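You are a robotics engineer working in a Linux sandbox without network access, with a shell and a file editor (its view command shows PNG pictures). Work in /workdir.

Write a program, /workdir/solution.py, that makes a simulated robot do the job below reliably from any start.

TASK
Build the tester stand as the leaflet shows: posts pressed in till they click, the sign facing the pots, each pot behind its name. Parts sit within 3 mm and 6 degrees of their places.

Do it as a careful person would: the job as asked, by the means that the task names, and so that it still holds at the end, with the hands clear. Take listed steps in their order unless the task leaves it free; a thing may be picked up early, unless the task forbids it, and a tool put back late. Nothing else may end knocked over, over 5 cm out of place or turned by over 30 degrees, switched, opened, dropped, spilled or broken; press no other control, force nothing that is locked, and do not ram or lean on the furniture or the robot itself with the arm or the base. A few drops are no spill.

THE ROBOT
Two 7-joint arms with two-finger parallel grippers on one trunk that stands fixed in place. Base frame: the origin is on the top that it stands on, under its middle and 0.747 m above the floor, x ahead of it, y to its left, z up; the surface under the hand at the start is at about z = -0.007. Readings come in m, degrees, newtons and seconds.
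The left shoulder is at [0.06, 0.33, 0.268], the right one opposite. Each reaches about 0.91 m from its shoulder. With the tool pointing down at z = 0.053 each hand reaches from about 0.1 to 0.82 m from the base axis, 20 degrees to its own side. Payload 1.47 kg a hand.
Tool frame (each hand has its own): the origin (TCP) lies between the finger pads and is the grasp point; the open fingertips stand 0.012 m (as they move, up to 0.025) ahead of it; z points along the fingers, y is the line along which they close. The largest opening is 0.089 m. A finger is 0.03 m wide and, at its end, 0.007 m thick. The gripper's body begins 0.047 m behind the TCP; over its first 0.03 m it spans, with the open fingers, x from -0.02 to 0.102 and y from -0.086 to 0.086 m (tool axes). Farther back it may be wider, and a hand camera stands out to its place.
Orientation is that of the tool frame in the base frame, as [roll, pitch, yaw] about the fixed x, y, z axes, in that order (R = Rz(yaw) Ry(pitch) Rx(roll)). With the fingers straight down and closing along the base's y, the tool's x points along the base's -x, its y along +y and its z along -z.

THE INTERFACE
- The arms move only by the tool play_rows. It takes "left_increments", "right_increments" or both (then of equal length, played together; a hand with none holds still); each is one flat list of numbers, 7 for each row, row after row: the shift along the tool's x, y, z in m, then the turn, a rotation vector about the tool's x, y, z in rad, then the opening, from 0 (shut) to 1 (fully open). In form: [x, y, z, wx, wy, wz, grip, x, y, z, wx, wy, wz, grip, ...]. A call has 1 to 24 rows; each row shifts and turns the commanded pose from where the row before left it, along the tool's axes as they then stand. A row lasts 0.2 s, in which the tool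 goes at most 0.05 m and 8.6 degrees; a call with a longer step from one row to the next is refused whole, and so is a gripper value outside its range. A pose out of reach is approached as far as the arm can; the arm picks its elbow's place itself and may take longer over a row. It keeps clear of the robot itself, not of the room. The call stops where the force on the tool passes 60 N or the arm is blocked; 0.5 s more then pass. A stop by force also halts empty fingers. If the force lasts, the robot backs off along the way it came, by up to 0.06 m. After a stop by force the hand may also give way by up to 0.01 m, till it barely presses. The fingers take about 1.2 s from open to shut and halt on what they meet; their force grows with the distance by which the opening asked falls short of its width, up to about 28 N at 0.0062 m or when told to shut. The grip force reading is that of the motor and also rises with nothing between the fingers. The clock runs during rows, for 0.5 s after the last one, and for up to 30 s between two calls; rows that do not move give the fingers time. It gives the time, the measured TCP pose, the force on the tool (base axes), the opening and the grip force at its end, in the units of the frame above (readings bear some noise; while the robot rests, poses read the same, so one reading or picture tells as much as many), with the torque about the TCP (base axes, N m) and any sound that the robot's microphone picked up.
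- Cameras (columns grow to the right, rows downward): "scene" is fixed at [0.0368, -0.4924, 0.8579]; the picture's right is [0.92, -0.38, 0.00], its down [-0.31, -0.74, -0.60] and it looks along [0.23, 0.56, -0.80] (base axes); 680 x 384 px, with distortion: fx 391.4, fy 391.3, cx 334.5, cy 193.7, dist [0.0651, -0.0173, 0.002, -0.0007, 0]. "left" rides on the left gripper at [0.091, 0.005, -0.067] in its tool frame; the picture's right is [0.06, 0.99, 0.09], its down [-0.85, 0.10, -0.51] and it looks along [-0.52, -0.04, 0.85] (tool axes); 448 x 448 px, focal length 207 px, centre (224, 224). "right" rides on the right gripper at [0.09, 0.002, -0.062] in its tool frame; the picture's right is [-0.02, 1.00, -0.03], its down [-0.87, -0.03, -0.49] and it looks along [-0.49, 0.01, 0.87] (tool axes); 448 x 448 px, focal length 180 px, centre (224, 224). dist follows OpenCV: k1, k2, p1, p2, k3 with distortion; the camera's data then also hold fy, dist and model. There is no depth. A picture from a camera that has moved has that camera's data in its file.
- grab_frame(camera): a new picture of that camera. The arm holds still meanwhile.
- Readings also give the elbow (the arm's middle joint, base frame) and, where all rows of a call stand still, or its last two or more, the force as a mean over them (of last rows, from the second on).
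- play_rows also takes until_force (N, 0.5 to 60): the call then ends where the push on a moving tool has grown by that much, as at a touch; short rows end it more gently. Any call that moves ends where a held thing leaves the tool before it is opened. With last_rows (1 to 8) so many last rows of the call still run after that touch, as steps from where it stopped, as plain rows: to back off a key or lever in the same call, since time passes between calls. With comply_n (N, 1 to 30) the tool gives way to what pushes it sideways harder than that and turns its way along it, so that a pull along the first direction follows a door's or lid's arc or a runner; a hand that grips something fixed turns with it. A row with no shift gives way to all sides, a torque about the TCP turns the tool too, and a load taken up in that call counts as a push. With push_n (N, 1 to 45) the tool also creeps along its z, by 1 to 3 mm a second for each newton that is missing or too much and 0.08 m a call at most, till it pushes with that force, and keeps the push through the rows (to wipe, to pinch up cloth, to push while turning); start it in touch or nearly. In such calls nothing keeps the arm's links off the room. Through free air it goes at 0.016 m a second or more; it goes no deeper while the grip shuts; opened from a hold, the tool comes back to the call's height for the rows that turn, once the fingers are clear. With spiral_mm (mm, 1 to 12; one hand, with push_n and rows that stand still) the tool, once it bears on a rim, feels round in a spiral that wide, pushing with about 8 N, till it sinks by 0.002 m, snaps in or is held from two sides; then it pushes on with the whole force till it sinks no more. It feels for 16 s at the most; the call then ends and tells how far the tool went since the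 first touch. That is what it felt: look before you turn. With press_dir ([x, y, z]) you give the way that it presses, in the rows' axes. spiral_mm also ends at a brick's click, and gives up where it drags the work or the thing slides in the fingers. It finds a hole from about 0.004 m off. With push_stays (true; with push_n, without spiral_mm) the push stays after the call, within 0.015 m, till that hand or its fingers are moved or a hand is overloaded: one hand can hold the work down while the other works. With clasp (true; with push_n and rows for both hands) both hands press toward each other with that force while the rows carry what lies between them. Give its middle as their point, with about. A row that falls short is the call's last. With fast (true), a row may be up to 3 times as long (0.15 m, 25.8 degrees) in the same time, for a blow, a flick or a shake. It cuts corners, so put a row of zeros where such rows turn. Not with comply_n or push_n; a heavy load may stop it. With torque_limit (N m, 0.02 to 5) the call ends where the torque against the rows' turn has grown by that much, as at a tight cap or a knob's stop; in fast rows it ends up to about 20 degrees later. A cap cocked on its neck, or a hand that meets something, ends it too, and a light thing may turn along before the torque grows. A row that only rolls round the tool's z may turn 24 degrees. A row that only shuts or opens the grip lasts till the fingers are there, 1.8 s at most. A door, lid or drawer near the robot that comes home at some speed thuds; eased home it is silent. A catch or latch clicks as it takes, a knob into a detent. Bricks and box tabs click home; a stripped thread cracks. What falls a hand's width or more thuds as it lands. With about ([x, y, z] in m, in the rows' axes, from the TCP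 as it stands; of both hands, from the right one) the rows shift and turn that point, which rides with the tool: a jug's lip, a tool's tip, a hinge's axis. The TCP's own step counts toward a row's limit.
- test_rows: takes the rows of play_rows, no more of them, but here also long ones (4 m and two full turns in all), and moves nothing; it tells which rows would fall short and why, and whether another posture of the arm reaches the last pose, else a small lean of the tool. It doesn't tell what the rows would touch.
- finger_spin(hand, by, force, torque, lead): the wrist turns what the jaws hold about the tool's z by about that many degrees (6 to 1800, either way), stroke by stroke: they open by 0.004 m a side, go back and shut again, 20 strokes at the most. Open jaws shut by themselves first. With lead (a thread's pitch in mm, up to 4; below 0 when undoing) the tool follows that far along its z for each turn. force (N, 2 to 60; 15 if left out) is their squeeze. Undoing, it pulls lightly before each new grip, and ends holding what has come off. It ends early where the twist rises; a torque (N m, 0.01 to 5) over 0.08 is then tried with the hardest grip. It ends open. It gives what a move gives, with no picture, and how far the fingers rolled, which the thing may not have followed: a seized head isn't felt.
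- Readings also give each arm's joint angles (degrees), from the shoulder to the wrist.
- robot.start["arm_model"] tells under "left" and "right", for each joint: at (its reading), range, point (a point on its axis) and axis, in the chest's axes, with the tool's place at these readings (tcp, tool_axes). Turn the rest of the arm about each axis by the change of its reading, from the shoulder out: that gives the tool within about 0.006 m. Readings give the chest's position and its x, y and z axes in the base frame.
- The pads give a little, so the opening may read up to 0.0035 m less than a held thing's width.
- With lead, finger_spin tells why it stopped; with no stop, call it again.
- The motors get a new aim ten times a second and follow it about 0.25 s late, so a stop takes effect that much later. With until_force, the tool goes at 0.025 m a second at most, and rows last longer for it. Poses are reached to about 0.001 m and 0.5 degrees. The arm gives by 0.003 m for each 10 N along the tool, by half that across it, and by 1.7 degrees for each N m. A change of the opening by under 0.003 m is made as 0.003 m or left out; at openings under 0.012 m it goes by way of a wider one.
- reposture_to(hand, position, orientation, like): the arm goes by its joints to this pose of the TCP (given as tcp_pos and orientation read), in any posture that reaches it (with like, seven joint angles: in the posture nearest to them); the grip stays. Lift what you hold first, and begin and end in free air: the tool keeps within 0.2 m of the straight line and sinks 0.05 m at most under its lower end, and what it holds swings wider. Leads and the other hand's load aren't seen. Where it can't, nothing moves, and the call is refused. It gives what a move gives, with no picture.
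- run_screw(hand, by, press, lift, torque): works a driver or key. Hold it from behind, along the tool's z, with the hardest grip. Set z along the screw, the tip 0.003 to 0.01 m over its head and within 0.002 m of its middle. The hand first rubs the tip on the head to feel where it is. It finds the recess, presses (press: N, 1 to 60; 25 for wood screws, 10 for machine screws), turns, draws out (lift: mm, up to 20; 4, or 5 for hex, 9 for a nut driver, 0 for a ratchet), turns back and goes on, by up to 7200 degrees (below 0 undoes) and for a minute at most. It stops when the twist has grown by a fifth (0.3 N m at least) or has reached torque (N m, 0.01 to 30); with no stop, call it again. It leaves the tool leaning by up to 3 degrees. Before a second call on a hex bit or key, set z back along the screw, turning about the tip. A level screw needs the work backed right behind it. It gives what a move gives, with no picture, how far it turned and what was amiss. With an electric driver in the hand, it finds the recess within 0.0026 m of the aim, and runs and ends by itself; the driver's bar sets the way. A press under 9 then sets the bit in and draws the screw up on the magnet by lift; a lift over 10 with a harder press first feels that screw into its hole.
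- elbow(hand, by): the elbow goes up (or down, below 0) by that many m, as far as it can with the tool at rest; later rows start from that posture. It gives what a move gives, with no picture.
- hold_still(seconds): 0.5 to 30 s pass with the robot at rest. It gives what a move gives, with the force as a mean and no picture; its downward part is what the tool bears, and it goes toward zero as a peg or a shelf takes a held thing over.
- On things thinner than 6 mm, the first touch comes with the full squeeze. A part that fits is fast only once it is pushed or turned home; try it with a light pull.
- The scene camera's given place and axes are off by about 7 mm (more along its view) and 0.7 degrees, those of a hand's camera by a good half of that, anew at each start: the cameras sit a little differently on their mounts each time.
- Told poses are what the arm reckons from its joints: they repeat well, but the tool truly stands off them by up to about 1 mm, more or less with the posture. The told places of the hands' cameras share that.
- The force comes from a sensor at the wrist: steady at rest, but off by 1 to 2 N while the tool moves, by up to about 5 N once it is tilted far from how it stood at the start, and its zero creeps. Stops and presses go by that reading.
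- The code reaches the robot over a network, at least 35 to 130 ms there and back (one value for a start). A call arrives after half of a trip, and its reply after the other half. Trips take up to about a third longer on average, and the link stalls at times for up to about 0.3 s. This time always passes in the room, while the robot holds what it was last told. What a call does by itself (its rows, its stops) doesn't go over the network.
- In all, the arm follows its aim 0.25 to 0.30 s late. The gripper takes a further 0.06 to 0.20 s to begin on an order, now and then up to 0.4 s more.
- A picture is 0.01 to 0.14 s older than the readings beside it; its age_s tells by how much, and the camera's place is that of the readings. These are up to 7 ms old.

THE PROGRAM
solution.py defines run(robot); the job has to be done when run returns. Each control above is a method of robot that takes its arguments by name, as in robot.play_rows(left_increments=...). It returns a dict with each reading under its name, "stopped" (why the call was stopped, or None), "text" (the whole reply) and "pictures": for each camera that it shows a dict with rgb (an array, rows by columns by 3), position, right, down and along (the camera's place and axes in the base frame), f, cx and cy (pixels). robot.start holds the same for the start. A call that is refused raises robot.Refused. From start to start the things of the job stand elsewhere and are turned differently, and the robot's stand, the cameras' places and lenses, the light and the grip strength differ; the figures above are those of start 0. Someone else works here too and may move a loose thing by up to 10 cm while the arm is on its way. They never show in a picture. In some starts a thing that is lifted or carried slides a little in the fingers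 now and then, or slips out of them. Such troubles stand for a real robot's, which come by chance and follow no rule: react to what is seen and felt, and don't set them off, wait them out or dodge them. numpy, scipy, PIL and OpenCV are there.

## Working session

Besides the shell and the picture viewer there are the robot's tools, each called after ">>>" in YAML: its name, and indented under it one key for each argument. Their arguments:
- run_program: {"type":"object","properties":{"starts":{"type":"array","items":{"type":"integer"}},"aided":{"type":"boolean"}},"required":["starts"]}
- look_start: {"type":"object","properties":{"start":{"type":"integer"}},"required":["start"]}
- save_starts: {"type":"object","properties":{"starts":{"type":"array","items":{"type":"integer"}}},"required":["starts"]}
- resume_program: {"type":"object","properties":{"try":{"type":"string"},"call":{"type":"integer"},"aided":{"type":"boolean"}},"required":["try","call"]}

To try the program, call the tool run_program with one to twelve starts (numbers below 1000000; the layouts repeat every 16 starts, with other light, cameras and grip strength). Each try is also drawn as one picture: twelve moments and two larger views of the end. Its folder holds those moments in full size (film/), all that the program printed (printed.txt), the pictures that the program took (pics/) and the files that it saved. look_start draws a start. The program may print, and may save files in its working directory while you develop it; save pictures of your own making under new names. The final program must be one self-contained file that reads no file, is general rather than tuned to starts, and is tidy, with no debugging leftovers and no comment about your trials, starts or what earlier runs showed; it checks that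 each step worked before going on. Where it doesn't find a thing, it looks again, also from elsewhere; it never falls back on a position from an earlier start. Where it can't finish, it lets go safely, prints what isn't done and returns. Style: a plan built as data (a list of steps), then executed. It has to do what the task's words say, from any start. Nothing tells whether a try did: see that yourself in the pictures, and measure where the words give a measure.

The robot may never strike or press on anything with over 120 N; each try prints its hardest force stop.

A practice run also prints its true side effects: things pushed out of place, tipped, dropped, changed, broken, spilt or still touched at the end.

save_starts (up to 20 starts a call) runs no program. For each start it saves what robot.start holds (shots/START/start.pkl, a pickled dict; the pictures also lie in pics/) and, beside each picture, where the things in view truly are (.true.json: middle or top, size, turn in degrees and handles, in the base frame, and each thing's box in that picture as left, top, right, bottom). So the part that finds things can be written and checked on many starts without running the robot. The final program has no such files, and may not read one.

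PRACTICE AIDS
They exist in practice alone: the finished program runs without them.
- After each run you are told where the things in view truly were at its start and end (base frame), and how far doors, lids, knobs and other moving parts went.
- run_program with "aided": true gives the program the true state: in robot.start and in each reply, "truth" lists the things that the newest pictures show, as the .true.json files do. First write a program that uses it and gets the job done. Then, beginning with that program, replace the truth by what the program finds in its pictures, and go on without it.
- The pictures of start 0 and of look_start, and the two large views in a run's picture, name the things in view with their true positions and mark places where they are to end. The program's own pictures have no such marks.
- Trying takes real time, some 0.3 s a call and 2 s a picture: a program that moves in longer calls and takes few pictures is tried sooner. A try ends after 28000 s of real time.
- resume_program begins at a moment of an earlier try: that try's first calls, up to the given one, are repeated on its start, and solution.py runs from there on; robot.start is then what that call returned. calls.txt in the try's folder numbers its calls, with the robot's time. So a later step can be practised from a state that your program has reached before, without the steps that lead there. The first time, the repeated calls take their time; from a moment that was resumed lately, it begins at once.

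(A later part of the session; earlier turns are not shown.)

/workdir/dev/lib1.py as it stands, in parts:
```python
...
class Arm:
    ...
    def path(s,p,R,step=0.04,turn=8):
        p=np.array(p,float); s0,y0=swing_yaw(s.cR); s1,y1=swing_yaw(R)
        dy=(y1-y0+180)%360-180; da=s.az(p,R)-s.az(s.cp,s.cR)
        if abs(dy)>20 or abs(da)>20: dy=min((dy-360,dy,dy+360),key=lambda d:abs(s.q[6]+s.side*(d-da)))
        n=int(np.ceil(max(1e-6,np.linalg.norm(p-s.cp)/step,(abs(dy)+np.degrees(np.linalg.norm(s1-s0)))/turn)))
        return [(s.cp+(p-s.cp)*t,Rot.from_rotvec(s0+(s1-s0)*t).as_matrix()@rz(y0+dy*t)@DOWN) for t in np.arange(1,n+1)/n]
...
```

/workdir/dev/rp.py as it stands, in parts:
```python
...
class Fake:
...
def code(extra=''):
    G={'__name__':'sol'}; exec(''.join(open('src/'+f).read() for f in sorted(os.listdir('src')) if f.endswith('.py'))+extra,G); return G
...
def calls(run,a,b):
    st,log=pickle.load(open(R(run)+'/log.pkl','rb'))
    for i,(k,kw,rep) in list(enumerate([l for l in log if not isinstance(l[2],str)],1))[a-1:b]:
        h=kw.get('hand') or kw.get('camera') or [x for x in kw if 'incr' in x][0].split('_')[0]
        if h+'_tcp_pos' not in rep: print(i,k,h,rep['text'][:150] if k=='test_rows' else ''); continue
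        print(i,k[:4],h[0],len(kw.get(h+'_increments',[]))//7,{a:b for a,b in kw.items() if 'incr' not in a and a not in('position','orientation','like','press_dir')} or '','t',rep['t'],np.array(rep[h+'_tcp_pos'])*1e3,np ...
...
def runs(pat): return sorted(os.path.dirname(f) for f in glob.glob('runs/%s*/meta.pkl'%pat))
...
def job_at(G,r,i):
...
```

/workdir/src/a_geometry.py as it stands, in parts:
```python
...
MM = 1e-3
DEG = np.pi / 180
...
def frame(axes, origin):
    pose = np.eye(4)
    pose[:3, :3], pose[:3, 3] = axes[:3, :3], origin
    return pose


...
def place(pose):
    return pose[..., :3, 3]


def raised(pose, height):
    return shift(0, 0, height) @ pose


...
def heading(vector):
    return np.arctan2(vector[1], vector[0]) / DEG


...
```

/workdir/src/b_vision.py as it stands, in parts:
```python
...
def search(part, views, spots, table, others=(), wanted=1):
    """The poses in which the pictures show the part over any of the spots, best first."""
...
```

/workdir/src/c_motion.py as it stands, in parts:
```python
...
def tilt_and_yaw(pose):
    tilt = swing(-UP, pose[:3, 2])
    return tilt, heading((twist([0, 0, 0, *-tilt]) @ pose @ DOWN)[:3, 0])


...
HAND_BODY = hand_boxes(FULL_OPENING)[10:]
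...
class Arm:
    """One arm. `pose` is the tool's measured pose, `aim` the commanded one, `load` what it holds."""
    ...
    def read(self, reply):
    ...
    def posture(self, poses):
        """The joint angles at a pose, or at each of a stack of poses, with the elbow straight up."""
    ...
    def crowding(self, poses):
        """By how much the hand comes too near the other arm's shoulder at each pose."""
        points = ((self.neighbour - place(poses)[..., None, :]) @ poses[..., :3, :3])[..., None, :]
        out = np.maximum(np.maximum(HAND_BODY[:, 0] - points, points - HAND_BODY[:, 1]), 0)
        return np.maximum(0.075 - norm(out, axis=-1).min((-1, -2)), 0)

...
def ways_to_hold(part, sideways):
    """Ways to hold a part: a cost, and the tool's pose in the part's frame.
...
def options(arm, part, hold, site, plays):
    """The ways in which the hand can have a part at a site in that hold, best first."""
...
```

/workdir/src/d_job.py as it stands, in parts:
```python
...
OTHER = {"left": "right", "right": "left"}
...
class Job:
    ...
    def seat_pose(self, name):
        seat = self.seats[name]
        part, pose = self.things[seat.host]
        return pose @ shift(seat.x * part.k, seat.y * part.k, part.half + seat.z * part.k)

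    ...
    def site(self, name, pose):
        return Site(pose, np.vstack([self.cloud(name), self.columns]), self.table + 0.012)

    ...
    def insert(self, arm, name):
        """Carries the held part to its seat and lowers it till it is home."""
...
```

```bash
cd /workdir && export OPENBLAS_NUM_THREADS=1 && grep -n "def hand_boxes" -A32 src/a_geometry.py; cat > dev/x1.py <<'E'
import sys; sys.path.insert(0,'dev'); from rp import *
G=code(); globals().update({k:v for k,v in G.items() if not k.startswith('__')})
r=Run(G,'020_52'); j=job_at(G,r,90); a=j.arms['right']
print(r.start['arm_model']['left']['point'], r.start['arm_model']['left']['axis'], r.start['arm_model']['left']['at'])
T=frame(Rotation.from_euler('xyz',[180,15.7,-160.2],degrees=True).as_matrix(),(.2155,.1986,.2314))
print('crowd',a.crowding(T)*1e3, a.posture(T))
name='lemongrass pot'; part,held=a.load; goal=j.seat_pose(name); print(place(goal)*1e3, heading(goal[:3,0]))
for o in options(a,part,inv(held),j.site(name,goal),(3.5*MM,2*MM)):
    print('%.2f'%o.cost, place(o.tool)*1e3, '%.0f'%tilt_and_yaw(o.tool)[1], a.crowding(o.tool)*1e3, np.array(a.posture(o.tool)))
pts=((a.neighbour-place(T))@T[:3,:3]); print(pts*1e3); print(HAND_BODY*1e3)
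E
python3 dev/x1.py; grep -l "would meet" runs/0[12]*/log.pkl
```

```text
376:def hand_boxes(opening):
377-    """The hand as boxes in the tool frame: fingers first, then links, body, camera and wrist."""
378-    h, t = opening / 2 / MM, fingertip(opening) / MM
379-    halves = np.array([((-11, h, t - 5), (11, h + 6.5, t)), ((-16, h, t - 41), (16, h + 6.5, t - 3.5)),
380-                       ((-9, h, t - 41), (9, h + 9.5, t - 9)), ((-16, h, t - 56), (16, h + 16, t - 39)),
381-                       ((-16, min(h, 20), t - 75), (16, h + 30, t - 54))])
382-    mirrored = np.sort(halves * (1, -1, 1), axis=1)
383-    wide = max(56, h + 42)
384-    body = [((-21, -wide, -100), (21, wide, -47)), ((-60, -56, -150), (40, 56, -77)),
385-            ((66, -25, -115), (122, 25, -47)), ((20, -15, -135), (100, 15, -85)), ((-50, -50, -290), (50, 50, -150))]
386-    return np.vstack([np.stack([halves, mirrored], 1).reshape(-1, 2, 3), body]) * MM
387-
388-
389-class Hand:
390-    """A hand as the other one sees it and has to keep clear of it."""
391-
392-    def __init__(self, opening):
393-        self.boxes = hand_boxes(opening) + np.array([[-MM], [MM]])
394-        self.cloud = np.vstack([grid(*[span(low, high, 0.02) for low, high in box.T]) for box in self.boxes])
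395-
396-    def hides(self, eye, points):
397-        return boxes_hide(self.boxes, eye, points)
398-
[[0.06, 0.33, 0.0], [0.06, 0.33, 0.0], [0.0151, 0.4612, 0.2581], [0.0644, 0.4502, 0.2723], [0.3865, 0.3172, 0.2287], [0.3865, 0.3172, 0.2287], [0.4538, 0.2819, 0.1317]] [[0.0, 0.0, -1.0], [0.9461, 0.324, 0.0], [0.1534, -0.4478, -0.8809], [0.3061, 0.8691, -0.3885], [-0.8382, 0.4396, 0.3228], [0.4646, 0.8855, 0.0005], [-0.0005, -0.0003, 1.0]] [71.09, -28.25, -55.16, 127.57, -24.26, 71.15, -152.26]
crowd 8.622055833349352 Posture(slew=np.float64(78.28818726631025), lift=np.float64(9.35662371690297), swivel=np.float64(0.0), elbow=np.float64(107.81324952352564), twist=np.float64(-16.242264900196915), bend=np.float64(55.56805102416809), roll=np.float64(-113.13686220025818))
[214.2 220.8  19. ] -90.472234398552
0.67 [212.3 220.1  44.3] 20 0.0 [  77.5   29.3    0.   112.2  -25.6   32.4 -101.4]
1.10 [212.5 219.8  44.3] 30 0.0 [  76.6   28.4    0.   114.6  -24.9   28.3 -112.1]
2.19 [212.3 220.4  44.3] 10 4.606558317427193 [ 78.3  30.5   0.  109.5 -25.2  36.7 -91.7]
2.38 [212.7 219.5  44.3] 40 0.0 [  75.8   27.7    0.   116.7  -22.9   24.4 -124.1]
3.41 [212.9 219.3  44.3] 50 0.0 [  75.    27.1    0.   118.4  -18.9   21.1 -137.9]
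[[ 88.1 176.3 -62.8]
 [104.3 176.3  -5. ]
 [ 56.4 164.4 -53.9]
 [ 72.6 164.4   3.9]
 [ 24.7 152.6 -45. ]
 [ 40.9 152.6  12.8]]
[[[ -21.   -86.3 -100. ]
  [  21.    86.3  -47. ]]

 [[ -60.   -56.  -150. ]
  [  40.    56.   -77. ]]

 [[  66.   -25.  -115. ]
  [ 122.    25.   -47. ]]

 [[  20.   -15.  -135. ]
  [ 100.    15.   -85. ]]

 [[ -50.   -50.  -290. ]
  [  50.    50.  -150. ]]]
runs/010_start13/log.pkl
runs/015_start10/log.pkl
runs/015_start2/log.pkl
runs/015_start4/log.pkl
runs/016_start10/log.pkl
runs/016_start26/log.pkl
runs/016_start5/log.pkl
runs/017_start2/log.pkl
runs/018_start2/log.pkl
runs/019_start42/log.pkl
runs/019_start50/log.pkl
runs/019_start52/log.pkl
runs/020_start52/log.pkl
runs/020_start66/log.pkl
runs/020_start68/log.pkl
```

```bash
cd /workdir && export OPENBLAS_NUM_THREADS=1 && cat > dev/x2.py <<'E'
import sys,re; sys.path.insert(0,'dev'); from rp import *
G=code(); globals().update({k:v for k,v in G.items() if not k.startswith('__')})
import collections
for d in runs('01[5-9]')+runs('02'):
    f=Fake(d); arms={h:Arm(f,h) for h in ('left','right')}; n=0; worst=(0,0)
    for k,kw,rep in f.log:
        if isinstance(rep,str): print(d[5:],n,'REFUSED',k,rep[:110]); continue
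        n+=1
        m=re.search(r'(left|right) hand out of reach.*',rep['text'])
        if 'left_tcp_pos' in rep:
            for a in arms.values(): a.read(rep)
            if not m: worst=max(worst,(max(a.crowding(a.pose) for a in arms.values()),n))
        if m:
            a=arms[m.group(1)]; print(d[5:],n,k,a.name,place(a.pose)*1e3,'yaw %.0f crowd %.1f'%(tilt_and_yaw(a.pose)[1],a.crowding(a.pose)*1e3),'o',np.round(rep[OTHER[a.name]+'_joint angles'][:2]),m.group(0)[60:170])
        elif k=='test_rows' and 'every row is in reach' not in rep['text']: print(d[5:],n,'TEST',rep['text'][:100])
    if worst[0]>.002: print(d[5:],'worst ok crowd %.1f'%(worst[0]*1e3),worst[1])
E
python3 dev/x2.py | cut -c1-230
```

```text
015_start1 worst ok crowd 10.3 356
015_start10 234 REFUSED reposture_to it found no way there; nothing moved
015_start10 235 play_rows right [275.2 175.5 101.8] yaw -165 crowd 0.0 o [-90. -19.] ow 7 (row 7: the arm would meet the other arm; short by 0.005 m and 5.0 degrees)
015_start10 470 play_rows right [236.6 236.6 218.7] yaw -135 crowd 19.9 o [-89. -20.] ow 1 (row 1: the arm would meet the other arm; short by 0.004 m and 0.0 degrees)
015_start10 476 play_rows right [236.2 236.1 215.9] yaw -136 crowd 19.8 o [-89. -20.] ow 1 (row 1: the arm would meet the other arm; short by 0.017 m and 0.0 degrees)
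015_start10 477 play_rows right [236.2 236.1 215.8] yaw -136 crowd 19.8 o [-89. -20.] ow 1 (row 1: the arm would meet the other arm; short by 0.021 m and 0.0 degrees)
015_start10 493 REFUSED reposture_to it found no way there; nothing moved
015_start10 494 play_rows right [276.1 254.2 247.4] yaw -108 crowd 0.0 o [-89. -20.] ow 14 (row 14: the arm would meet the other arm; short by 0.003 m and 6.0 degrees)
015_start10 497 REFUSED reposture_to it found no way there; nothing moved
015_start10 498 play_rows right [353.2 295.5 230.4] yaw 163 crowd 0.0 o [-89. -20.] ow 7 (row 7: the arm is stretched; short by 0.007 m and 2.0 degrees)
015_start10 499 REFUSED reposture_to it found no way there; nothing moved
015_start10 500 play_rows right [352.4 303.  208.5] yaw -137 crowd 0.0 o [-89. -20.] ow 10 (row 10: the arm is stretched; short by 0.004 m and 7.0 degrees)
015_start10 worst ok crowd 19.8 475
015_start15 110 REFUSED reposture_to it found no way there; nothing moved
015_start2 356 play_rows right [222.8 219.1 175.1] yaw 16 crowd 23.6 o [-90. -20.] ow 1 (row 1: the arm would meet the other arm; short by 0.007 m and 0.0 degrees)
015_start2 worst ok crowd 24.0 367
015_start4 381 play_rows right [221.6 211.7 171.2] yaw 19 crowd 19.1 o [-89. -20.] ow 1 (row 1: the arm would meet the other arm; short by 0.012 m and 0.0 degrees)
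015_start4 388 REFUSED reposture_to it found no way there; nothing moved
015_start4 389 REFUSED reposture_to it found no way there; nothing moved
015_start4 390 play_rows left [202.9 531.7 232.1] yaw -80 crowd 0.0 o [74. 24.] w 2 (row 2: the arm would meet the other arm; short by 0.003 m and 1.0 degrees)
015_start4 396 play_rows right [213.7 220.9  67.6] yaw 40 crowd 10.1 o [-52. -34.] ow 2 (row 2: the arm would meet the other arm; short by 0.016 m and 0.0 degrees)
015_start4 worst ok crowd 12.4 384
016_start10 173 REFUSED reposture_to it found no way there; nothing moved
016_start10 174 play_rows right [281.  167.8 100.6] yaw -162 crowd 0.0 o [-90. -19.] ow 7 (row 7: the arm would meet the other arm; short by 0.001 m and 3.0 degrees)
016_start10 worst ok crowd 15.1 106
016_start26 191 REFUSED reposture_to it found no way there; nothing moved
016_start26 192 play_rows right [278.9 167.5  99. ] yaw -164 crowd 0.0 o [-89. -19.] ow 7 (row 7: the arm would meet the other arm; short by 0.001 m and 5.0 degrees)
016_start26 534 REFUSED reposture_to it found no way there; nothing moved
016_start26 535 REFUSED reposture_to it found no way there; nothing moved
016_start26 536 play_rows left [138.2 585.4 224.3] yaw -152 crowd 0.0 o [75. 25.] w 2 (row 2: the arm would meet the other arm; short by 0.027 m and 6.0 degrees)
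016_start26 536 REFUSED reposture_to it found no way there; nothing moved
016_start26 537 play_rows left [138.2 585.4 224.3] yaw -152 crowd 0.0 o [75. 25.] w 1 (row 1: the arm would meet the other arm; short by 0.015 m and 6.0 degrees)
016_start26 537 REFUSED reposture_to it found no way there; nothing moved
016_start26 538 play_rows left [138.2 585.4 224.4] yaw -152 crowd 0.0 o [75. 25.] w 1 (row 1: the arm would meet the other arm; short by 0.015 m and 4.0 degrees)
016_start26 542 play_rows right [203.8 193.1  79.2] yaw 5 crowd 3.1 o [-120.  -43.] ow 3 (row 3: the arm would meet the other arm; short by 0.016 m and 0.0 degrees)
016_start26 worst ok crowd 17.2 119
016_start33 worst ok crowd 10.0 400
016_start5 119 REFUSED reposture_to it found no way there; nothing moved
016_start5 120 play_rows right [271.5 157.4  94.1] yaw -130 crowd 0.0 o [-90. -20.] ow 8 (row 8: the arm would meet the other arm; short by 0.001 m and 3.0 degrees)
016_start7 175 REFUSED reposture_to it found no way there; nothing moved
016_start7 176 play_rows right [358.  305.1 193.9] yaw -53 crowd 0.0 o [-89. -20.] ow 11 (row 11: the arm is stretched; short by 0.003 m and 6.0 degrees)
017_start14 448 REFUSED reposture_to it found no way there; nothing moved
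017_start14 449 play_rows right [370.  300.8 193.8] yaw -162 crowd 0.0 o [-89. -20.] ow 5 (row 5: the arm is stretched; short by 0.002 m and 3.0 degrees)
017_start14 768 REFUSED reposture_to it found no way there; nothing moved
017_start14 769 play_rows right [371.3 299.3 193. ] yaw -165 crowd 0.0 o [-90. -20.] ow 5 (row 5: the arm is stretched; short by 0.003 m and 6.0 degrees)
017_start14 worst ok crowd 5.5 657
017_start2 414 play_rows right [216.9 224.8  78. ] yaw 26 crowd 17.5 o [-90. -20.] ow 2 (row 2: the arm would meet the other arm; short by 0.011 m and 0.0 degrees)
017_start2 worst ok crowd 18.1 406
017_start6 528 REFUSED reposture_to it found no way there; nothing moved
017_start6 529 play_rows right [410.6 300.5 134. ] yaw -25 crowd 0.0 o [-89. -20.] ow 8 (row 8: the arm is stretched; short by 0.005 m and 6.0 degrees)
017_start6 532 play_rows right [409.3 299.  145.4] yaw -25 crowd 0.0 o [-89. -20.] ow 1 (row 1: the arm is stretched; short by 0.013 m and 0.0 degrees)
017_start6 534 REFUSED reposture_to it found no way there; nothing moved
017_start6 535 play_rows right [408.3 296.5 161.1] yaw -25 crowd 0.0 o [-89. -20.] ow 1 (row 1: the arm is stretched; short by 0.002 m and 8.0 degrees)
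017_start6 worst ok crowd 8.4 664
017_start8 275 REFUSED reposture_to it found no way there; nothing moved
017_start8 276 REFUSED reposture_to it found no way there; nothing moved
017_start8 279 REFUSED reposture_to it found no way there; nothing moved
017_start8 314 REFUSED reposture_to it found no way there; nothing moved
017_start8 317 REFUSED reposture_to it found no way there; nothing moved
017_start8 509 REFUSED reposture_to it found no way there; nothing moved
017_start8 511 play_rows right [373.8 299.2 193.2] yaw 169 crowd 0.0 o [-89. -20.] ow 1 (row 1: the arm is stretched; short by 0.005 m and 1.0 degrees)
017_start8 512 REFUSED reposture_to it found no way there; nothing moved
017_start8 513 play_rows right [366.6 302.5 192.9] yaw -156 crowd 0.0 o [-89. -20.] ow 6 (row 6: the arm is stretched; short by 0.003 m and 3.0 degrees)
018_start2 357 play_rows right [222.1 215.8 161.1] yaw 23 crowd 19.7 o [-90. -20.] ow 2 (row 2: the arm would meet the other arm; short by 0.01 m and 0.0 degrees)
018_start2 358 play_rows right [221.9 216.  176. ] yaw 23 crowd 19.9 o [-90. -20.] ow 1 (row 1: the arm would meet the other arm; short by 0.005 m and 0.0 degrees)
018_start2 423 REFUSED reposture_to it found no way there; nothing moved
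018_start2 424 play_rows left [133.1 597.3 225.9] yaw -152 crowd 0.0 o [78. 26.] w 8 (row 8: the arm would meet the other arm; short by 0.008 m and 2.0 degrees)
018_start2 424 REFUSED reposture_to it found no way there; nothing moved
018_start2 425 play_rows left [135.8 595.  225.9] yaw -151 crowd 0.0 o [78. 26.] w 1 (row 1: the arm would meet the other arm; short by 0.014 m and 4.0 degrees)
018_start2 425 REFUSED reposture_to it found no way there; nothing moved
018_start2 426 play_rows left [135.6 595.1 225.9] yaw -151 crowd 0.0 o [78. 26.] w 1 (row 1: the arm would meet the other arm; short by 0.023 m and 4.0 degrees)
018_start2 433 REFUSED reposture_to it found no way there; nothing moved
018_start2 434 play_rows left [135.7 595.1 225.9] yaw -151 crowd 0.0 o [36. 38.] w 1 (row 1: the arm would meet the other arm; short by 0.017 m and 4.0 degrees)
018_start2 434 REFUSED reposture_to it found no way there; nothing moved
018_start2 435 play_rows left [135.7 595.1 225.9] yaw -151 crowd 0.0 o [36. 38.] w 1 (row 1: the arm would meet the other arm; short by 0.017 m and 5.0 degrees)
018_start2 435 REFUSED reposture_to it found no way there; nothing moved
018_start2 436 play_rows left [135.7 595.  225.9] yaw -151 crowd 0.0 o [36. 38.] w 1 (row 1: the arm would meet the other arm; short by 0.023 m and 4.0 degrees)
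018_start2 442 play_rows right [217.6 221.8  79.7] yaw 16 crowd 17.4 o [-110.  -36.] ow 2 (row 2: the arm would meet the other arm; short by 0.014 m and 0.0 degrees)
018_start2 worst ok crowd 27.5 375
018_start9 496 REFUSED reposture_to it found no way there; nothing moved
018_start9 497 play_rows right [372.  299.  195.9] yaw -159 crowd 0.0 o [-89. -20.] ow 6 (row 6: the arm is stretched; short by 0.003 m and 6.0 degrees)
019_start42 197 REFUSED reposture_to it found no way there; nothing moved
019_start42 198 play_rows right [279.6 169.  101.9] yaw -165 crowd 0.0 o [-89. -20.] ow 7 (row 7: the arm would meet the other arm; short by 0.001 m and 5.0 degrees)
019_start42 509 REFUSED reposture_to it found no way there; nothing moved
019_start42 worst ok crowd 15.3 130
019_start43 116 REFUSED reposture_to it found no way there; nothing moved
019_start49 worst ok crowd 10.5 411
019_start50 400 play_rows right [217.5 223.   80.3] yaw 26 crowd 17.3 o [-89. -20.] ow 2 (row 2: the arm would meet the other arm; short by 0.01 m and 0.0 degrees)
019_start50 worst ok crowd 17.3 392
019_start52 337 play_rows right [213.8 209.5  91.1] yaw 19 crowd 15.2 o [-89. -20.] ow 4 (row 4: the arm would meet the other arm; short by 0.004 m and 0.0 degrees)
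019_start52 339 play_rows right [213.4 210.3 120.5] yaw 19 crowd 20.7 o [-89. -20.] ow 2 (row 2: the arm would meet the other arm; short by 0.01 m and 0.0 degrees)
019_start52 372 REFUSED reposture_to it found no way there; nothing moved
019_start52 373 play_rows right [356.8 306.2 195.5] yaw -100 crowd 0.0 o [-89. -20.] ow 10 (row 10: the arm is stretched; short by 0.003 m and 3.0 degrees)
019_start52 436 play_rows left [235.3 230.6 184.7] yaw 79 crowd 0.0 o [-90. -19.] w 2 (row 2: the arm would meet the robot's body; short by 0.011 m and 0.0 degrees)
019_start52 437 play_rows left [235.6 230.2 186.1] yaw 79 crowd 0.0 o [-90. -19.] w 1 (row 1: the arm would meet the robot's body; short by 0.019 m and 0.0 degrees)
019_start52 worst ok crowd 15.2 338
020_start49 worst ok crowd 10.4 342
020_start52 393 play_rows right [215.5 198.6 231.4] yaw 20 crowd 8.6 o [-89. -20.] ow 1 (row 1: the arm would meet the other arm; short by 0.005 m and 0.0 degrees)
020_start52 426 play_rows right [216.4 198.9 231.2] yaw 20 crowd 8.7 o [-89. -20.] ow 1 (row 1: the arm would meet the other arm; short by 0.005 m and 0.0 degrees)
020_start52 459 play_rows right [216.2 198.8 231.4] yaw 19 crowd 8.7 o [-89. -20.] ow 1 (row 1: the arm would meet the other arm; short by 0.005 m and 0.0 degrees)
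020_start52 492 play_rows right [215.  198.4 231.2] yaw 19 crowd 8.9 o [-89. -20.] ow 1 (row 1: the arm would meet the other arm; short by 0.005 m and 0.0 degrees)
020_start52 525 play_rows right [216.2 198.5 231.2] yaw 19 crowd 8.4 o [-89. -20.] ow 1 (row 1: the arm would meet the other arm; short by 0.005 m and 0.0 degrees)
020_start52 worst ok crowd 9.1 493
020_start65 worst ok crowd 13.6 357
020_start66 395 play_rows right [217.  223.3  79.2] yaw 26 crowd 17.4 o [-90. -19.] ow 2 (row 2: the arm would meet the other arm; short by 0.01 m and 0.0 degrees)
020_start66 worst ok crowd 16.5 387
020_start68 353 play_rows right [211.3 220.6  64.3] yaw 19 crowd 9.0 o [-89. -19.] ow 2 (row 2: the arm would meet the other arm; short by 0.02 m and 0.0 degrees)
020_start68 worst ok crowd 13.8 345
```

```bash
cd /workdir && export OPENBLAS_NUM_THREADS=1 && cat >> dev/x1.py <<'E'
print('----')
for h,arm in j.arms.items():
    rows=[]
    for c,hold in ways_to_hold(part,False):
        for o in options(arm,part,hold,j.site(name,goal),(3.5*MM,)):
            rows.append((c+o.cost,o))
    for c,o in sorted(rows,key=lambda e:e[0])[:14]:
        t,y=tilt_and_yaw(o.tool)
        print(h,'%.2f'%c, place(o.tool)*1e3, 'yaw %.0f'%y, t/DEG, np.array([arm.crowding(raised(o.tool,z))*1e3 for z in (0,.028,.06)]), np.array(arm.posture(o.tool)).round())
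E
python3 dev/x1.py | sed -n '/----/,$p'; cat src/a_geometry.py | sed -n 1,375p
```

```text
----
left 2.83 [212.4 217.7  50.6] yaw 60 [ 20.7 -12.2   0. ] [0. 0. 0.] [ 56. -28.  -0. 176. -30.  46. -40.]
left 2.92 [212.4 217.7  44.2] yaw 60 [ 20.7 -12.2   0. ] [0. 0. 0.] [ 56. -26.  -0. 176. -32.  44. -39.]
left 3.00 [212.4 217.7  50.6] yaw -120 [ 20.7 -12.2   0. ] [0. 0. 0.] [ 56. -28.  -0. 176. -30.  46. 140.]
left 3.14 [212.4 217.7  44.2] yaw -120 [ 20.7 -12.2   0. ] [0. 0. 0.] [ 56. -26.  -0. 176. -32.  44. 141.]
left 3.28 [213.  217.5  50.6] yaw 70 [22.5 -8.4  0. ] [0. 0. 0.] [ 55. -24.  -0. 174. -27.  48. -34.]
left 3.36 [211.9 218.1  44.2] yaw 50 [ 18.3 -15.6   0. ] [0. 0. 0.] [ 56. -30.  -0. 180. -35.  43. -45.]
left 3.37 [211.9 218.1  50.6] yaw 50 [ 18.3 -15.6   0. ] [0. 0. 0.] [ 57. -32.  -0. 179. -34.  45. -47.]
left 3.51 [211.9 218.1  44.2] yaw -130 [ 18.3 -15.6   0. ] [0. 0. 0.] [ 56. -30.  -0. 180. -35.  43. 135.]
left 3.52 [211.9 218.1  50.6] yaw -130 [ 18.3 -15.6   0. ] [0. 0. 0.] [ 57. -32.  -0. 179. -34.  45. 133.]
left 3.67 [213.4 218.5  50.2] yaw 70 [15.  -5.6  0. ] [0. 0. 0.] [ 48. -31.  -0. 178. -21.  43. -46.]
left 3.68 [211.5 218.5  44.2] yaw 40 [ 15.3 -18.5   0. ] [0. 0. 0.] [ 56. -35.  -0. 183. -38.  41. -53.]
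left 3.74 [213.  217.5  50.6] yaw -110 [22.5 -8.4  0. ] [0. 0. 0.] [ 55. -24.  -0. 174. -27.  48. 146.]
left 3.82 [213.4 218.5  50.2] yaw -110 [15.  -5.6  0. ] [0. 0. 0.] [ 48. -31.  -0. 178. -21.  43. 134.]
left 3.88 [211.5 218.5  50.6] yaw 40 [ 15.3 -18.5   0. ] [0. 0. 0.] [ 57. -37.  -0. 183. -36.  43. -55.]
right 0.67 [212.  220.   43.8] yaw 20 [  5.3 -15.1   0. ] [ 0.  13.6 28.9] [  78.   29.    0.  112.  -26.   32. -101.]
right 0.97 [210.9 219.6  44.2] yaw 20 [  8.  -22.6   0. ] [ 0.  14.9 29. ] [ 79.  29.   0. 114. -42.  31. -85.]
right 1.01 [212.1 219.6  43.8] yaw 30 [  7.9 -13.9   0. ] [ 0.  13.5 24.6] [  77.   28.    0.  115.  -25.   28. -111.]
right 1.17 [212.  220.   50.2] yaw 20 [  5.3 -15.1   0. ] [ 0.  17.6 30. ] [  78.   29.    0.  112.  -25.   33. -101.]
right 1.35 [213.1 220.4  43. ] yaw 20 [ 2.7 -7.5  0. ] [ 0.  14.  28.9] [  76.   31.    0.  109.  -11.   37. -115.]
right 1.44 [212.1 219.6  50.2] yaw 30 [  7.9 -13.9   0. ] [ 0.  16.8 24.8] [  77.   28.    0.  115.  -25.   29. -112.]
right 1.46 [211.1 219.   44.2] yaw 30 [ 11.8 -20.9   0. ] [ 0.  13.  24.4] [ 77.  28.   0. 117. -45.  25. -93.]
right 1.47 [210.9 219.6  50.6] yaw 20 [  8.  -22.6   0. ] [ 0.  18.7 30. ] [ 79.  28.   0. 114. -42.  32. -86.]
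right 1.86 [213.1 220.4  49.4] yaw 20 [ 2.7 -7.5  0. ] [ 0.  18.1 29.7] [  76.   30.    0.  108.  -11.   38. -115.]
right 1.91 [211.1 219.   50.6] yaw 30 [ 11.8 -20.9   0. ] [ 0.  16.5 24.6] [ 77.  27.   0. 117. -44.  26. -94.]
right 1.93 [213.3 220.   43. ] yaw -140 [ 5.1 -6.2  0. ] [ 0.  12.7 23.4] [ 75.  30.   0. 111.  -9.  33.  43.]
right 2.01 [213.2 220.2  43. ] yaw 30 [ 3.9 -7.   0. ] [ 0.  11.9 24.4] [  76.   30.    0.  110.  -10.   35. -126.]
right 2.05 [213.3 220.   49.4] yaw -140 [ 5.1 -6.2  0. ] [ 0.  16.1 23.5] [ 76.  29.   0. 111.  -8.  34.  43.]
right 2.23 [211.8 220.4  43.8] yaw 10 [  2.6 -15.8   0. ] [ 4.7 15.3 34.3] [ 78.  31.   0. 109. -25.  37. -91.]
"""Builds the tester stand: two posts, the top shelf, the sign, the cup and three pots.

Every part is found by fitting its outline to pictures of the hand cameras, which are first
calibrated on the stand's base. PLAN, at the end of the file, lists the steps.
"""
import contextlib
import itertools
from collections import namedtuple
from functools import cached_property

import cv2
import numpy as np
from numpy.linalg import inv, norm
from scipy.optimize import least_squares
from scipy.spatial.transform import Rotation

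MM = 1e-3
DEG = np.pi / 180
UP = np.array([0.0, 0.0, 1.0])


# ---------------------------------------------------------------- poses (4 x 4 matrices)

def frame(axes, origin):
    pose = np.eye(4)
    pose[:3, :3], pose[:3, 3] = axes[:3, :3], origin
    return pose


def shift(x, y, z):
    return frame(np.eye(3), (x, y, z))


def twist(x):
    """The pose of a shift x[:3] and a rotation vector x[3:6]."""
    return frame(cv2.Rodrigues(np.asarray(x[3:6], float))[0], x[:3])


def rx(degrees):
    return twist([0, 0, 0, degrees * DEG, 0, 0])


def ry(degrees):
    return twist([0, 0, 0, 0, degrees * DEG, 0])


def rz(degrees):
    return twist([0, 0, 0, 0, 0, degrees * DEG])


def apply(pose, points):
    """Points carried by a pose, or by each of a stack of poses."""
    moved = np.asarray(points) @ np.swapaxes(pose[..., :3, :3], -1, -2)
    return moved + (pose[:3, 3] if pose.ndim == 2 else pose[:, None, :3, 3])


def place(pose):
    return pose[..., :3, 3]


def raised(pose, height):
    return shift(0, 0, height) @ pose


def unit(vector):
    return vector / (norm(vector, axis=-1, keepdims=True) + 1e-12)


def heading(vector):
    return np.arctan2(vector[1], vector[0]) / DEG


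def wrap(degrees):
    return (degrees + 180) % 360 - 180


def angle(a, b):
    return np.arctan2(norm(np.cross(a, b)), np.dot(a, b)) / DEG


def swing(a, b):
    """The rotation vector of the shortest turn from direction a to direction b."""
    return unit(np.cross(a, b)) * angle(a, b) * DEG


def aligned(pose, axis, direction):
    """The pose turned about its origin till the given axis has that direction."""
    return frame(twist([0, 0, 0, *swing(pose[:3, axis], direction)]) @ pose, place(pose))


def grid(*axes):
    return np.stack(np.meshgrid(*axes, indexing="ij"), -1).reshape(-1, len(axes)).astype(float)


def span(low, high, step):
    return np.linspace(low, high, int(np.ceil((high - low) / step - 1e-6)) + 1)


def spread(turns, origins):
    """The stack of poses with each of the turns at each of the origins."""
    poses = np.tile(np.asarray(turns), (len(origins), 1, 1))
    poses[:, :3, 3] += np.repeat(origins, len(turns), 0)
    return poses


# ---------------------------------------------------------------- shapes
# An edge is a row of six numbers: a point and the direction in which the edge runs there.

def line(a, b, trim=1.5 * MM):
    a, b = np.array(a, float), np.array(b, float)
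    length, along = norm(b - a), unit(b - a)
    trim = min(trim, length / 3)
    t = span(trim, length - trim, 2.5 * MM)[:, None]
    return np.c_[a + t * along, 0 * t + along]


def ring(x, y, z, radius):
    a = np.linspace(0, 2 * np.pi, max(16, int(radius * 2.4 / MM)), endpoint=False)
    return np.c_[x + radius * np.cos(a), y + radius * np.sin(a), z + 0 * a, -np.sin(a), np.cos(a), 0 * a]


def rectangle(x, y, z, a, b, trim=1.5 * MM):
    ends = [(x - a, y - b, z), (x + a, y - b, z), (x + a, y + b, z), (x - a, y + b, z)]
    return np.vstack([line(ends[i - 1], ends[i], trim) for i in range(4)])


def facing(edges, eye):
    """How squarely the outer wall under each edge of a level outline faces the eye."""
    to_eye = unit(eye - edges[:, :3])
    return to_eye[:, 0] * edges[:, 4] - to_eye[:, 1] * edges[:, 3]


def box_corners(boxes):
    return np.vstack([grid(*box.T) for box in boxes])


def box_gaps(boxes, points):
    """The least distance of the points from each box, below 0 where one lies inside."""
    if not len(points):
        return np.ones(len(boxes))
    out = np.maximum(boxes[:, None, 0] - points, points - boxes[:, None, 1])
    return (norm(np.maximum(out, 0), axis=2) + np.minimum(out.max(2), 0)).min(1)


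def boxes_hide(boxes, eye, points):
    t = (boxes[:, :, None] - eye) / (points - eye + 1e-12)
    enter, leave = t.min(1).max(2), t.max(1).min(2)
    return ((enter < leave) & (enter < 1) & (enter > 0)).any(0)


Tint = namedtuple("Tint", "hue saturation value")
WOOD = Tint((15, 75), (0.2, 0.9), (0.1, 1))
DARK_BROWN = Tint((-5, 50), (0.25, 1), (0.06, 0.5))
ORANGE_BROWN = Tint((5, 50), (0.42, 1), (0.1, 1))
GREEN = Tint((75, 145), (0.33, 1), (0.08, 1))
PURPLE = Tint((245, 345), (0.13, 1), (0.06, 1))
TEAL = Tint((155, 215), (0.22, 1), (0.08, 1))
GREY = Tint((0, 360), (0, 0.33), (0.05, 0.85))
PALE = Tint((0, 360), (0, 0.36), (0.2, 1))


class Round:
    """A turned part: cylinders (bottom, top, radius) along z, about its middle."""
    sections = ()
    shows_top = True
    reversible = False
    along_mm = (0,)
    leans = (0, 8, 16, 24)

    def __init__(self, scale, tint):
        self.tint, self.k = tint, scale * MM
        self.cylinders = np.array(self.sections) * scale * MM
        self.half = self.cylinders[-1, 1]
        self.radius = self.cylinders[:, 2].max()
        self.cloud = np.vstack([ring(0, 0, z, r)[::2, :3] for low, high, r in self.cylinders
                                for z in span(low, high, 5 * MM)]
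                               + [ring(0, 0, self.half, self.cylinders[-1, 2] * k)[::2, :3] for k in (0.3, 0.65)])
        self.skin = np.array(self.skin_mm) * scale * MM
        self.width = self.width_mm * scale * MM
        self.core = grid([0], [0], np.linspace(-0.6, 0.6, 5) * self.half)
        self.same = np.array([rz(a) for a in range(0, 360, 10)])

    def entries(self, eye, points):
        """For each cylinder, at what share of its way the ray to each point enters it."""
        d, shares = points - eye + 1e-12, []
        a, b = (d[:, :2] ** 2).sum(1), d[:, :2] @ eye[:2]
        for low, high, radius in self.cylinders + np.array([0.25, -0.25, -0.25]) * MM:
            root = np.sqrt(np.maximum(b * b - a * (eye[:2] @ eye[:2] - radius ** 2), 0))
            caps = (np.array([[low], [high]]) - eye[2]) / d[:, 2]
            enter, leave = np.maximum((-b - root) / a, caps.min(0)), np.minimum((root - b) / a, caps.max(0))
            shares.append(np.where((enter < leave) & (enter > 0), enter, np.inf))
        return np.array(shares)

    def hides(self, eye, points, beyond=1.0):
        return self.entries(eye, points).min(0) < beyond

    def patches(self, eye):
        """The tints that the part shows to the eye, each with points that have it."""
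        return [(self.tint, self.skin)]

    def edges(self, eye):
        edges = []
        for low, high, radius in self.cylinders:
            edges += [ring(0, 0, low, radius), ring(0, 0, high, radius)]
            for side in (-1, 1) if norm(eye[:2]) > 1.3 * radius else ():
                a = heading(eye) * DEG + side * np.arccos(radius / norm(eye[:2]))
                x, y = radius * np.cos(a), radius * np.sin(a)
                edges.append(line((x, y, low), (x, y, high)))
        edges = np.vstack(edges)
        top = self.shows_top & (edges[:, 2] > self.half - 1e-6) & (eye[2] > self.half)
        return edges[top | ~self.hides(eye, edges[:, :3], np.inf)]


class Post(Round):
    sections = ((-35, -24.3, 4.3), (-24.3, 24.3, 10.5), (24.3, 35, 4.3))
    skin_mm = ((0, 0, 0), (0, 0, -17), (0, 0, 17), (0, 0, -8), (0, 0, 8))
    width_mm = 22
    tips_mm = (-6, 1, -13, 8, 13)
    corners_mm = ((19, 0), (13, 0), (6, 0), (-2, 0.3), (-10, 0.6), (-17, 1.2), (24, 1.5), (30, 3))
    shows_top = False
    reversible = True


class Cup(Round):
    sections = ((-22.2, -0.3, 17.8), (-0.3, 2.6, 21.2), (2.6, 22.2, 18.9))
    skin_mm = ((0, 0, 12), (11, 0, 12), (-11, 0, 12), (0, 11, 12), (0, -11, 12), (0, 0, -10))
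    width_mm = 38.6
    tips_mm = (6, 10)
    corners_mm = ((18, 0), (12, 0.5))


class Pot(Round):
    sections = ((-19.2, 7, 21), (7, 19.5, 21.7))
    skin_mm = ((18, 0, 14), (-18, 0, 14), (9, 16, 14), (9, -16, 14), (-9, 16, 14), (-9, -16, 14))
    width_mm = 43.2
    tips_mm = (0, 6)
    corners_mm = ((14, 0), (8, 0), (19, 0.5))

    def patches(self, eye):
        """The lid and the jar, except where they are seen at such a slant that they mirror what is around."""
        lid, jar, rise = self.skin, self.skin * (0.6, 0.6, -1), unit(eye)[2]
        return [(self.tint, lid[(self.entries(eye, lid).argmin(0) == 1) & (rise > -0.75)]),
                (PALE, jar[(self.entries(eye, jar).argmin(0) == 0) & (rise < 0.4)])]


class Board:
    """A flat part: boxes about its middle, with holes and prints in its top."""
    tint = WOOD
    boxes_mm = holes_mm = prints_mm = skin_mm = ()
    core = np.zeros((1, 3))
    same = np.eye(4)[None]
    reversible = False
    leans = (0, 8, 16, 24)

    def __init__(self, scale):
        k = self.k = scale * MM
        self.boxes = np.array(self.boxes_mm) * k
        a, b, self.half = self.boxes[0, 1]
        self.width = 2 * b
        self.skin = np.array(self.skin_mm) * k
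        self.cloud = np.vstack([grid(*[span(low, high, self.grain) for low, high in box.T]) for box in self.boxes])
        self.outline = rectangle(0, 0, self.half, a, b)
        self.marks = np.vstack(
            [np.zeros((0, 6))] + [ring(x * k, y * k, self.half, r * k) for x, y, r in self.holes_mm]
            + [rectangle(x * k, y * k, self.half, p * k, q * k, 3 * MM) for x, y, p, q in self.prints_mm])

    def hides(self, eye, points):
        return boxes_hide(self.boxes, eye, points)

    def patches(self, eye):
        return [(self.tint, self.skin)]

    def edges(self, eye):
        wall = facing(self.outline, eye)
        return np.vstack([self.outline[(wall < 0.02) | (wall > 0.2)], self.marks])


class Base(Board):
    """x runs along the row of pots, to the right of someone who reads the names; y away from them."""
    grain = 9 * MM
    boxes_mm = (((-125, -78, -9), (125, 78, 9)),)
    holes_mm = ((-95, 46, 5.2), (95, 46, 5.2))
    recesses_mm = ((-75, -26, 23.4), (0, -26, 23.4), (75, -26, 23.4))
    prints_mm = ((-75, -64, 33.7, 9.8), (0, -64, 33.7, 9.8), (75, -64, 33.7, 9.8))
    skin_mm = grid((-112, -37, 37, 112), (-30, 10), [9])

    def edges(self, eye):
        rims = np.vstack([ring(x, y, self.half, r) for x, y, r in np.array(self.recesses_mm) * self.k])
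        return np.vstack([super().edges(eye), rims[facing(rims, eye) > 0]])


class Shelf(Board):
    grain = 6 * MM
    boxes_mm = (((-115, -26, -6), (115, 26, 6)),)
    holes_mm = ((52, 0, 19), (-95, 0, 5.4), (95, 0, 5.4))
    prints_mm = ((-30, 0, 40.8, 3.3),)
    skin_mm = grid((-100, -60, -20, 20, 85), (-16, 16), [6])
    along_mm = (0, -20, 20, -40, 40, -60, 60, -80, 80)
    tips_mm = (-4.5,)


class Holder(Board):
    """One of the blocks on the tray in which the posts are kept."""
    tint = GREY
    grain = 3 * MM
    boxes_mm = (((-13, -13, -8), (13, 13, 8)),)
    holes_mm = ((0, 0, 5.5),)
    skin_mm = grid((-8, 8), (-8, 8), [8])


class Sign(Board):
    """Stands in its x-z plane, with the tab below and the lettering toward -y."""
    tint = PURPLE
    grain = 6 * MM
    boxes_mm = (((-60, -2.5, -27), (60, 2.5, 39)), ((-40, -2.5, -39), (40, 2.5, -27)))
    skin_mm = grid((0, -48, 48), [0], (10, -12, 29))
    along_mm = (0, -20, 20)
    tips_mm = (6,)
    rim_mm = (((53, 39), (-53, 39)), ((-60, 32), (-60, -27)), ((-60, -27), (-40, -27)),
              ((40, -27), (60, -27)), ((60, -27), (60, 32)))

    def edges(self, eye):
        edges = np.vstack([line((a[0], 0, a[1]), (b[0], 0, b[1])) for a, b in np.array(self.rim_mm) * self.k])
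        to_eye = eye - edges[:, :3]
        rim_in_view = to_eye[:, 0] * edges[:, 5] - to_eye[:, 2] * edges[:, 3] > 0
        near = np.array([0, np.copysign(self.width / 2, eye[1]), 0, 0, 0, 0])
        edges = [edges[rim_in_view] - near, edges[rim_in_view | (abs(eye[1]) > 3 * self.width)] + near]
        for side in (-1, 1):
            corner = np.array([52 * side, 0, 31]) * self.k
            out = side * unit(np.cross((0, 1, 0), eye - corner))
            if out[2] > -0.2:
                edges.append([(*(corner + 8 * self.k * out + (0, y * MM, 0)), 0, 1, 0) for y in span(-1, 1, 0.4)])
        return np.vstack(edges)


class FlatSign(Board):
    """The sign lying on a face, so that it can only be gripped by its edges."""
    grain = 6 * MM
    boxes_mm = (((-60, -39, -2.5), (60, 39, 2.5)),)
    along_mm = (25, -25)
    tips_mm = (-1.8,)
    leans = (0, 8)


class Obstacle:
    """Points to keep off."""

    def __init__(self, cloud):
        self.cloud = cloud

    def hides(self, eye, points):
        return np.zeros(len(points), bool)


def leaflet_points(across, up):
    """Points on the leaflet, which leans back from its foot along x; in shares of its width and height."""
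    return apply(rx(-35), grid(across, [0], up) * (0.43, 0, 0.35))


Thing = namedtuple("Thing", "part pose")


def cloud_of(things):
    return np.vstack([np.zeros((0, 3))] + [apply(pose, part.cloud) for part, pose in things])


FULL_OPENING = 0.0887
FINGER_BOXES = 6


def fingertip(opening):
    """How far the fingertips stand ahead of the TCP: they swing forward as they shut."""
    return np.sqrt(0.055 ** 2 - (opening / 2 - 0.0089) ** 2) - 0.0305
```

```bash
cd /workdir && export OPENBLAS_NUM_THREADS=1 && python3 -c "
import sys; sys.path.insert(0,'dev'); from rp import *
calls('019_52',428,440)" | cut -c1-200; grep -n "^4[2-4][0-9]|" runs/019_start52/printed.txt | cut -c1-200; grep -n "LOST\|thud\|looking" runs/020_start68/printed.txt runs/020_start66/printed.txt | cut -c1-200
```

```text
428 repo r 0 {'hand': 'right'} t 637.2 [ 159.6 -547.9  210.7] [-180.    -0.1   -7.4] F [-0.3, -0.1, -0.2] o 88.7 q [-63 -49  -2 158  -2  70 -57] 
429 repo r 0 {'hand': 'right'} t 638.4 [  84.2 -568.7  224.2] [-179.9   -0.2   -3.8] F [-0.2, 0.1, -0.2] o 88.7 q [-81 -49  -3 156  -2  72 -78] 
430 repo r 0 {'hand': 'right'} t 640.6 [  61.2 -699.7  237.9] [-179.9    0.1    0. ] F [-0.1, -0.3, -0.2] o 88.7 q [-90 -20   0 135   0  65 -90] 
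431 play r 2  t 642.5 [  59.3 -700.5  238. ] [-179.9    0.1    0. ] F [0.0, -0.4, -0.3] o 88.7 q [-90 -19   0 135   0  65 -90] 
432 repo l 0 {'hand': 'left'} t 643.8 [112.4 577.8 224.7] [168.1  -7.8 -24.3] F [-0.4, 0.3, 0.5] o 62.0 q [ -79  -32   -2  145    3   80 -107] 
433 repo l 0 {'hand': 'left'} t 644.9 [213.5 514.4 211.3] [164.2 -24.3 -47.2] F [-0.2, 0.5, 0.6] o 62.0 q [ -63  -25   -2  144   14   86 -120] 
434 repo l 0 {'hand': 'left'} t 646.5 [299.7 335.2 198.1] [175.5 -43.2 -74. ] F [-0.3, 0.7, 0.1] o 62.0 q [ -38  -34    0  158   38   82 -128] 
435 repo l 0 {'hand': 'left'} t 647.7 [268.8 211.6 185. ] [-150.9  -52.6 -115.5] F [-0.2, 0.4, 0.3] o 62.0 q [ -25  -50    1  176   56   82 -149] 
436 play l 7  t 649.3 [235.3 230.6 184.7] [-150.8  -52.6 -115.4] F [0.0, 0.9, 0.1] o 62.0 q [ -51  -58   12  178   53  103 -158] 
437 play l 4  t 650.1 [235.6 230.2 186.1] [-150.9  -52.7 -115.5] F [-0.4, 0.6, 0.4] o 62.0 q [ -51  -58   12  178   53  103 -158] 
438 play l 3  t 651.4 [268.4 210.9 185.6] [-150.9  -52.7 -115.5] F [-0.2, 0.5, 0.3] o 62.0 q [ -45  -52   20  175   64   96 -156] 
439 repo l 0 {'hand': 'left'} t 652.8 [300.4 335.8 199. ] [175.2 -43.3 -73.5] F [-0.3, 0.5, 0.4] o 62.0 q [ -38  -34    0  158   38   82 -128] 
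440 repo l 0 {'hand': 'left'} t 654.1 [213.1 514.9 212.5] [164.7 -24.9 -46.8] F [-0.5, 0.4, 0.3] o 62.0 q [ -63  -25   -3  144   15   86 -120] 
63:423|624 inspect lemongrass pot v106 OFF [-5.5 -3.6 -0.4] yaw -156.1 tilt 36.2 q0.50 ERR [-1.9 1.3 -7.9] tyaw -7.0 ttilt 66
64:431|642  choose left [205.3 247.4 42.8] yaw 79 tilt 58 cost 10.0 open 52 
runs/020_start68/printed.txt:46:324|417   LOST sign v75
runs/020_start68/printed.txt:64:the vanilla pot seems to have moved; looking again
runs/020_start68/printed.txt:65:431|558   LOST vanilla pot v104
runs/020_start68/printed.txt:74:502|647   LOST sign v124
runs/020_start68/printed.txt:75:508|655   LOST lemongrass pot v127
runs/020_start68/printed.txt:76:508|655   LOST turmeric pot v127
runs/020_start66/printed.txt:28:196|273   heard thud
runs/020_start66/printed.txt:30:the left arm stopped: stopped in row 7 (left hand): the held thing left the tool; the commanded pose is now the measured one; looking again
runs/020_start66/printed.txt:69:the vanilla pot seems to have moved; looking again
runs/020_start66/printed.txt:70:469|652   LOST vanilla pot v114
runs/020_start66/printed.txt:76:the right arm stopped: stopped in row 5 (right hand): the held thing left the tool; the commanded pose is now the measured one; looking again
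```

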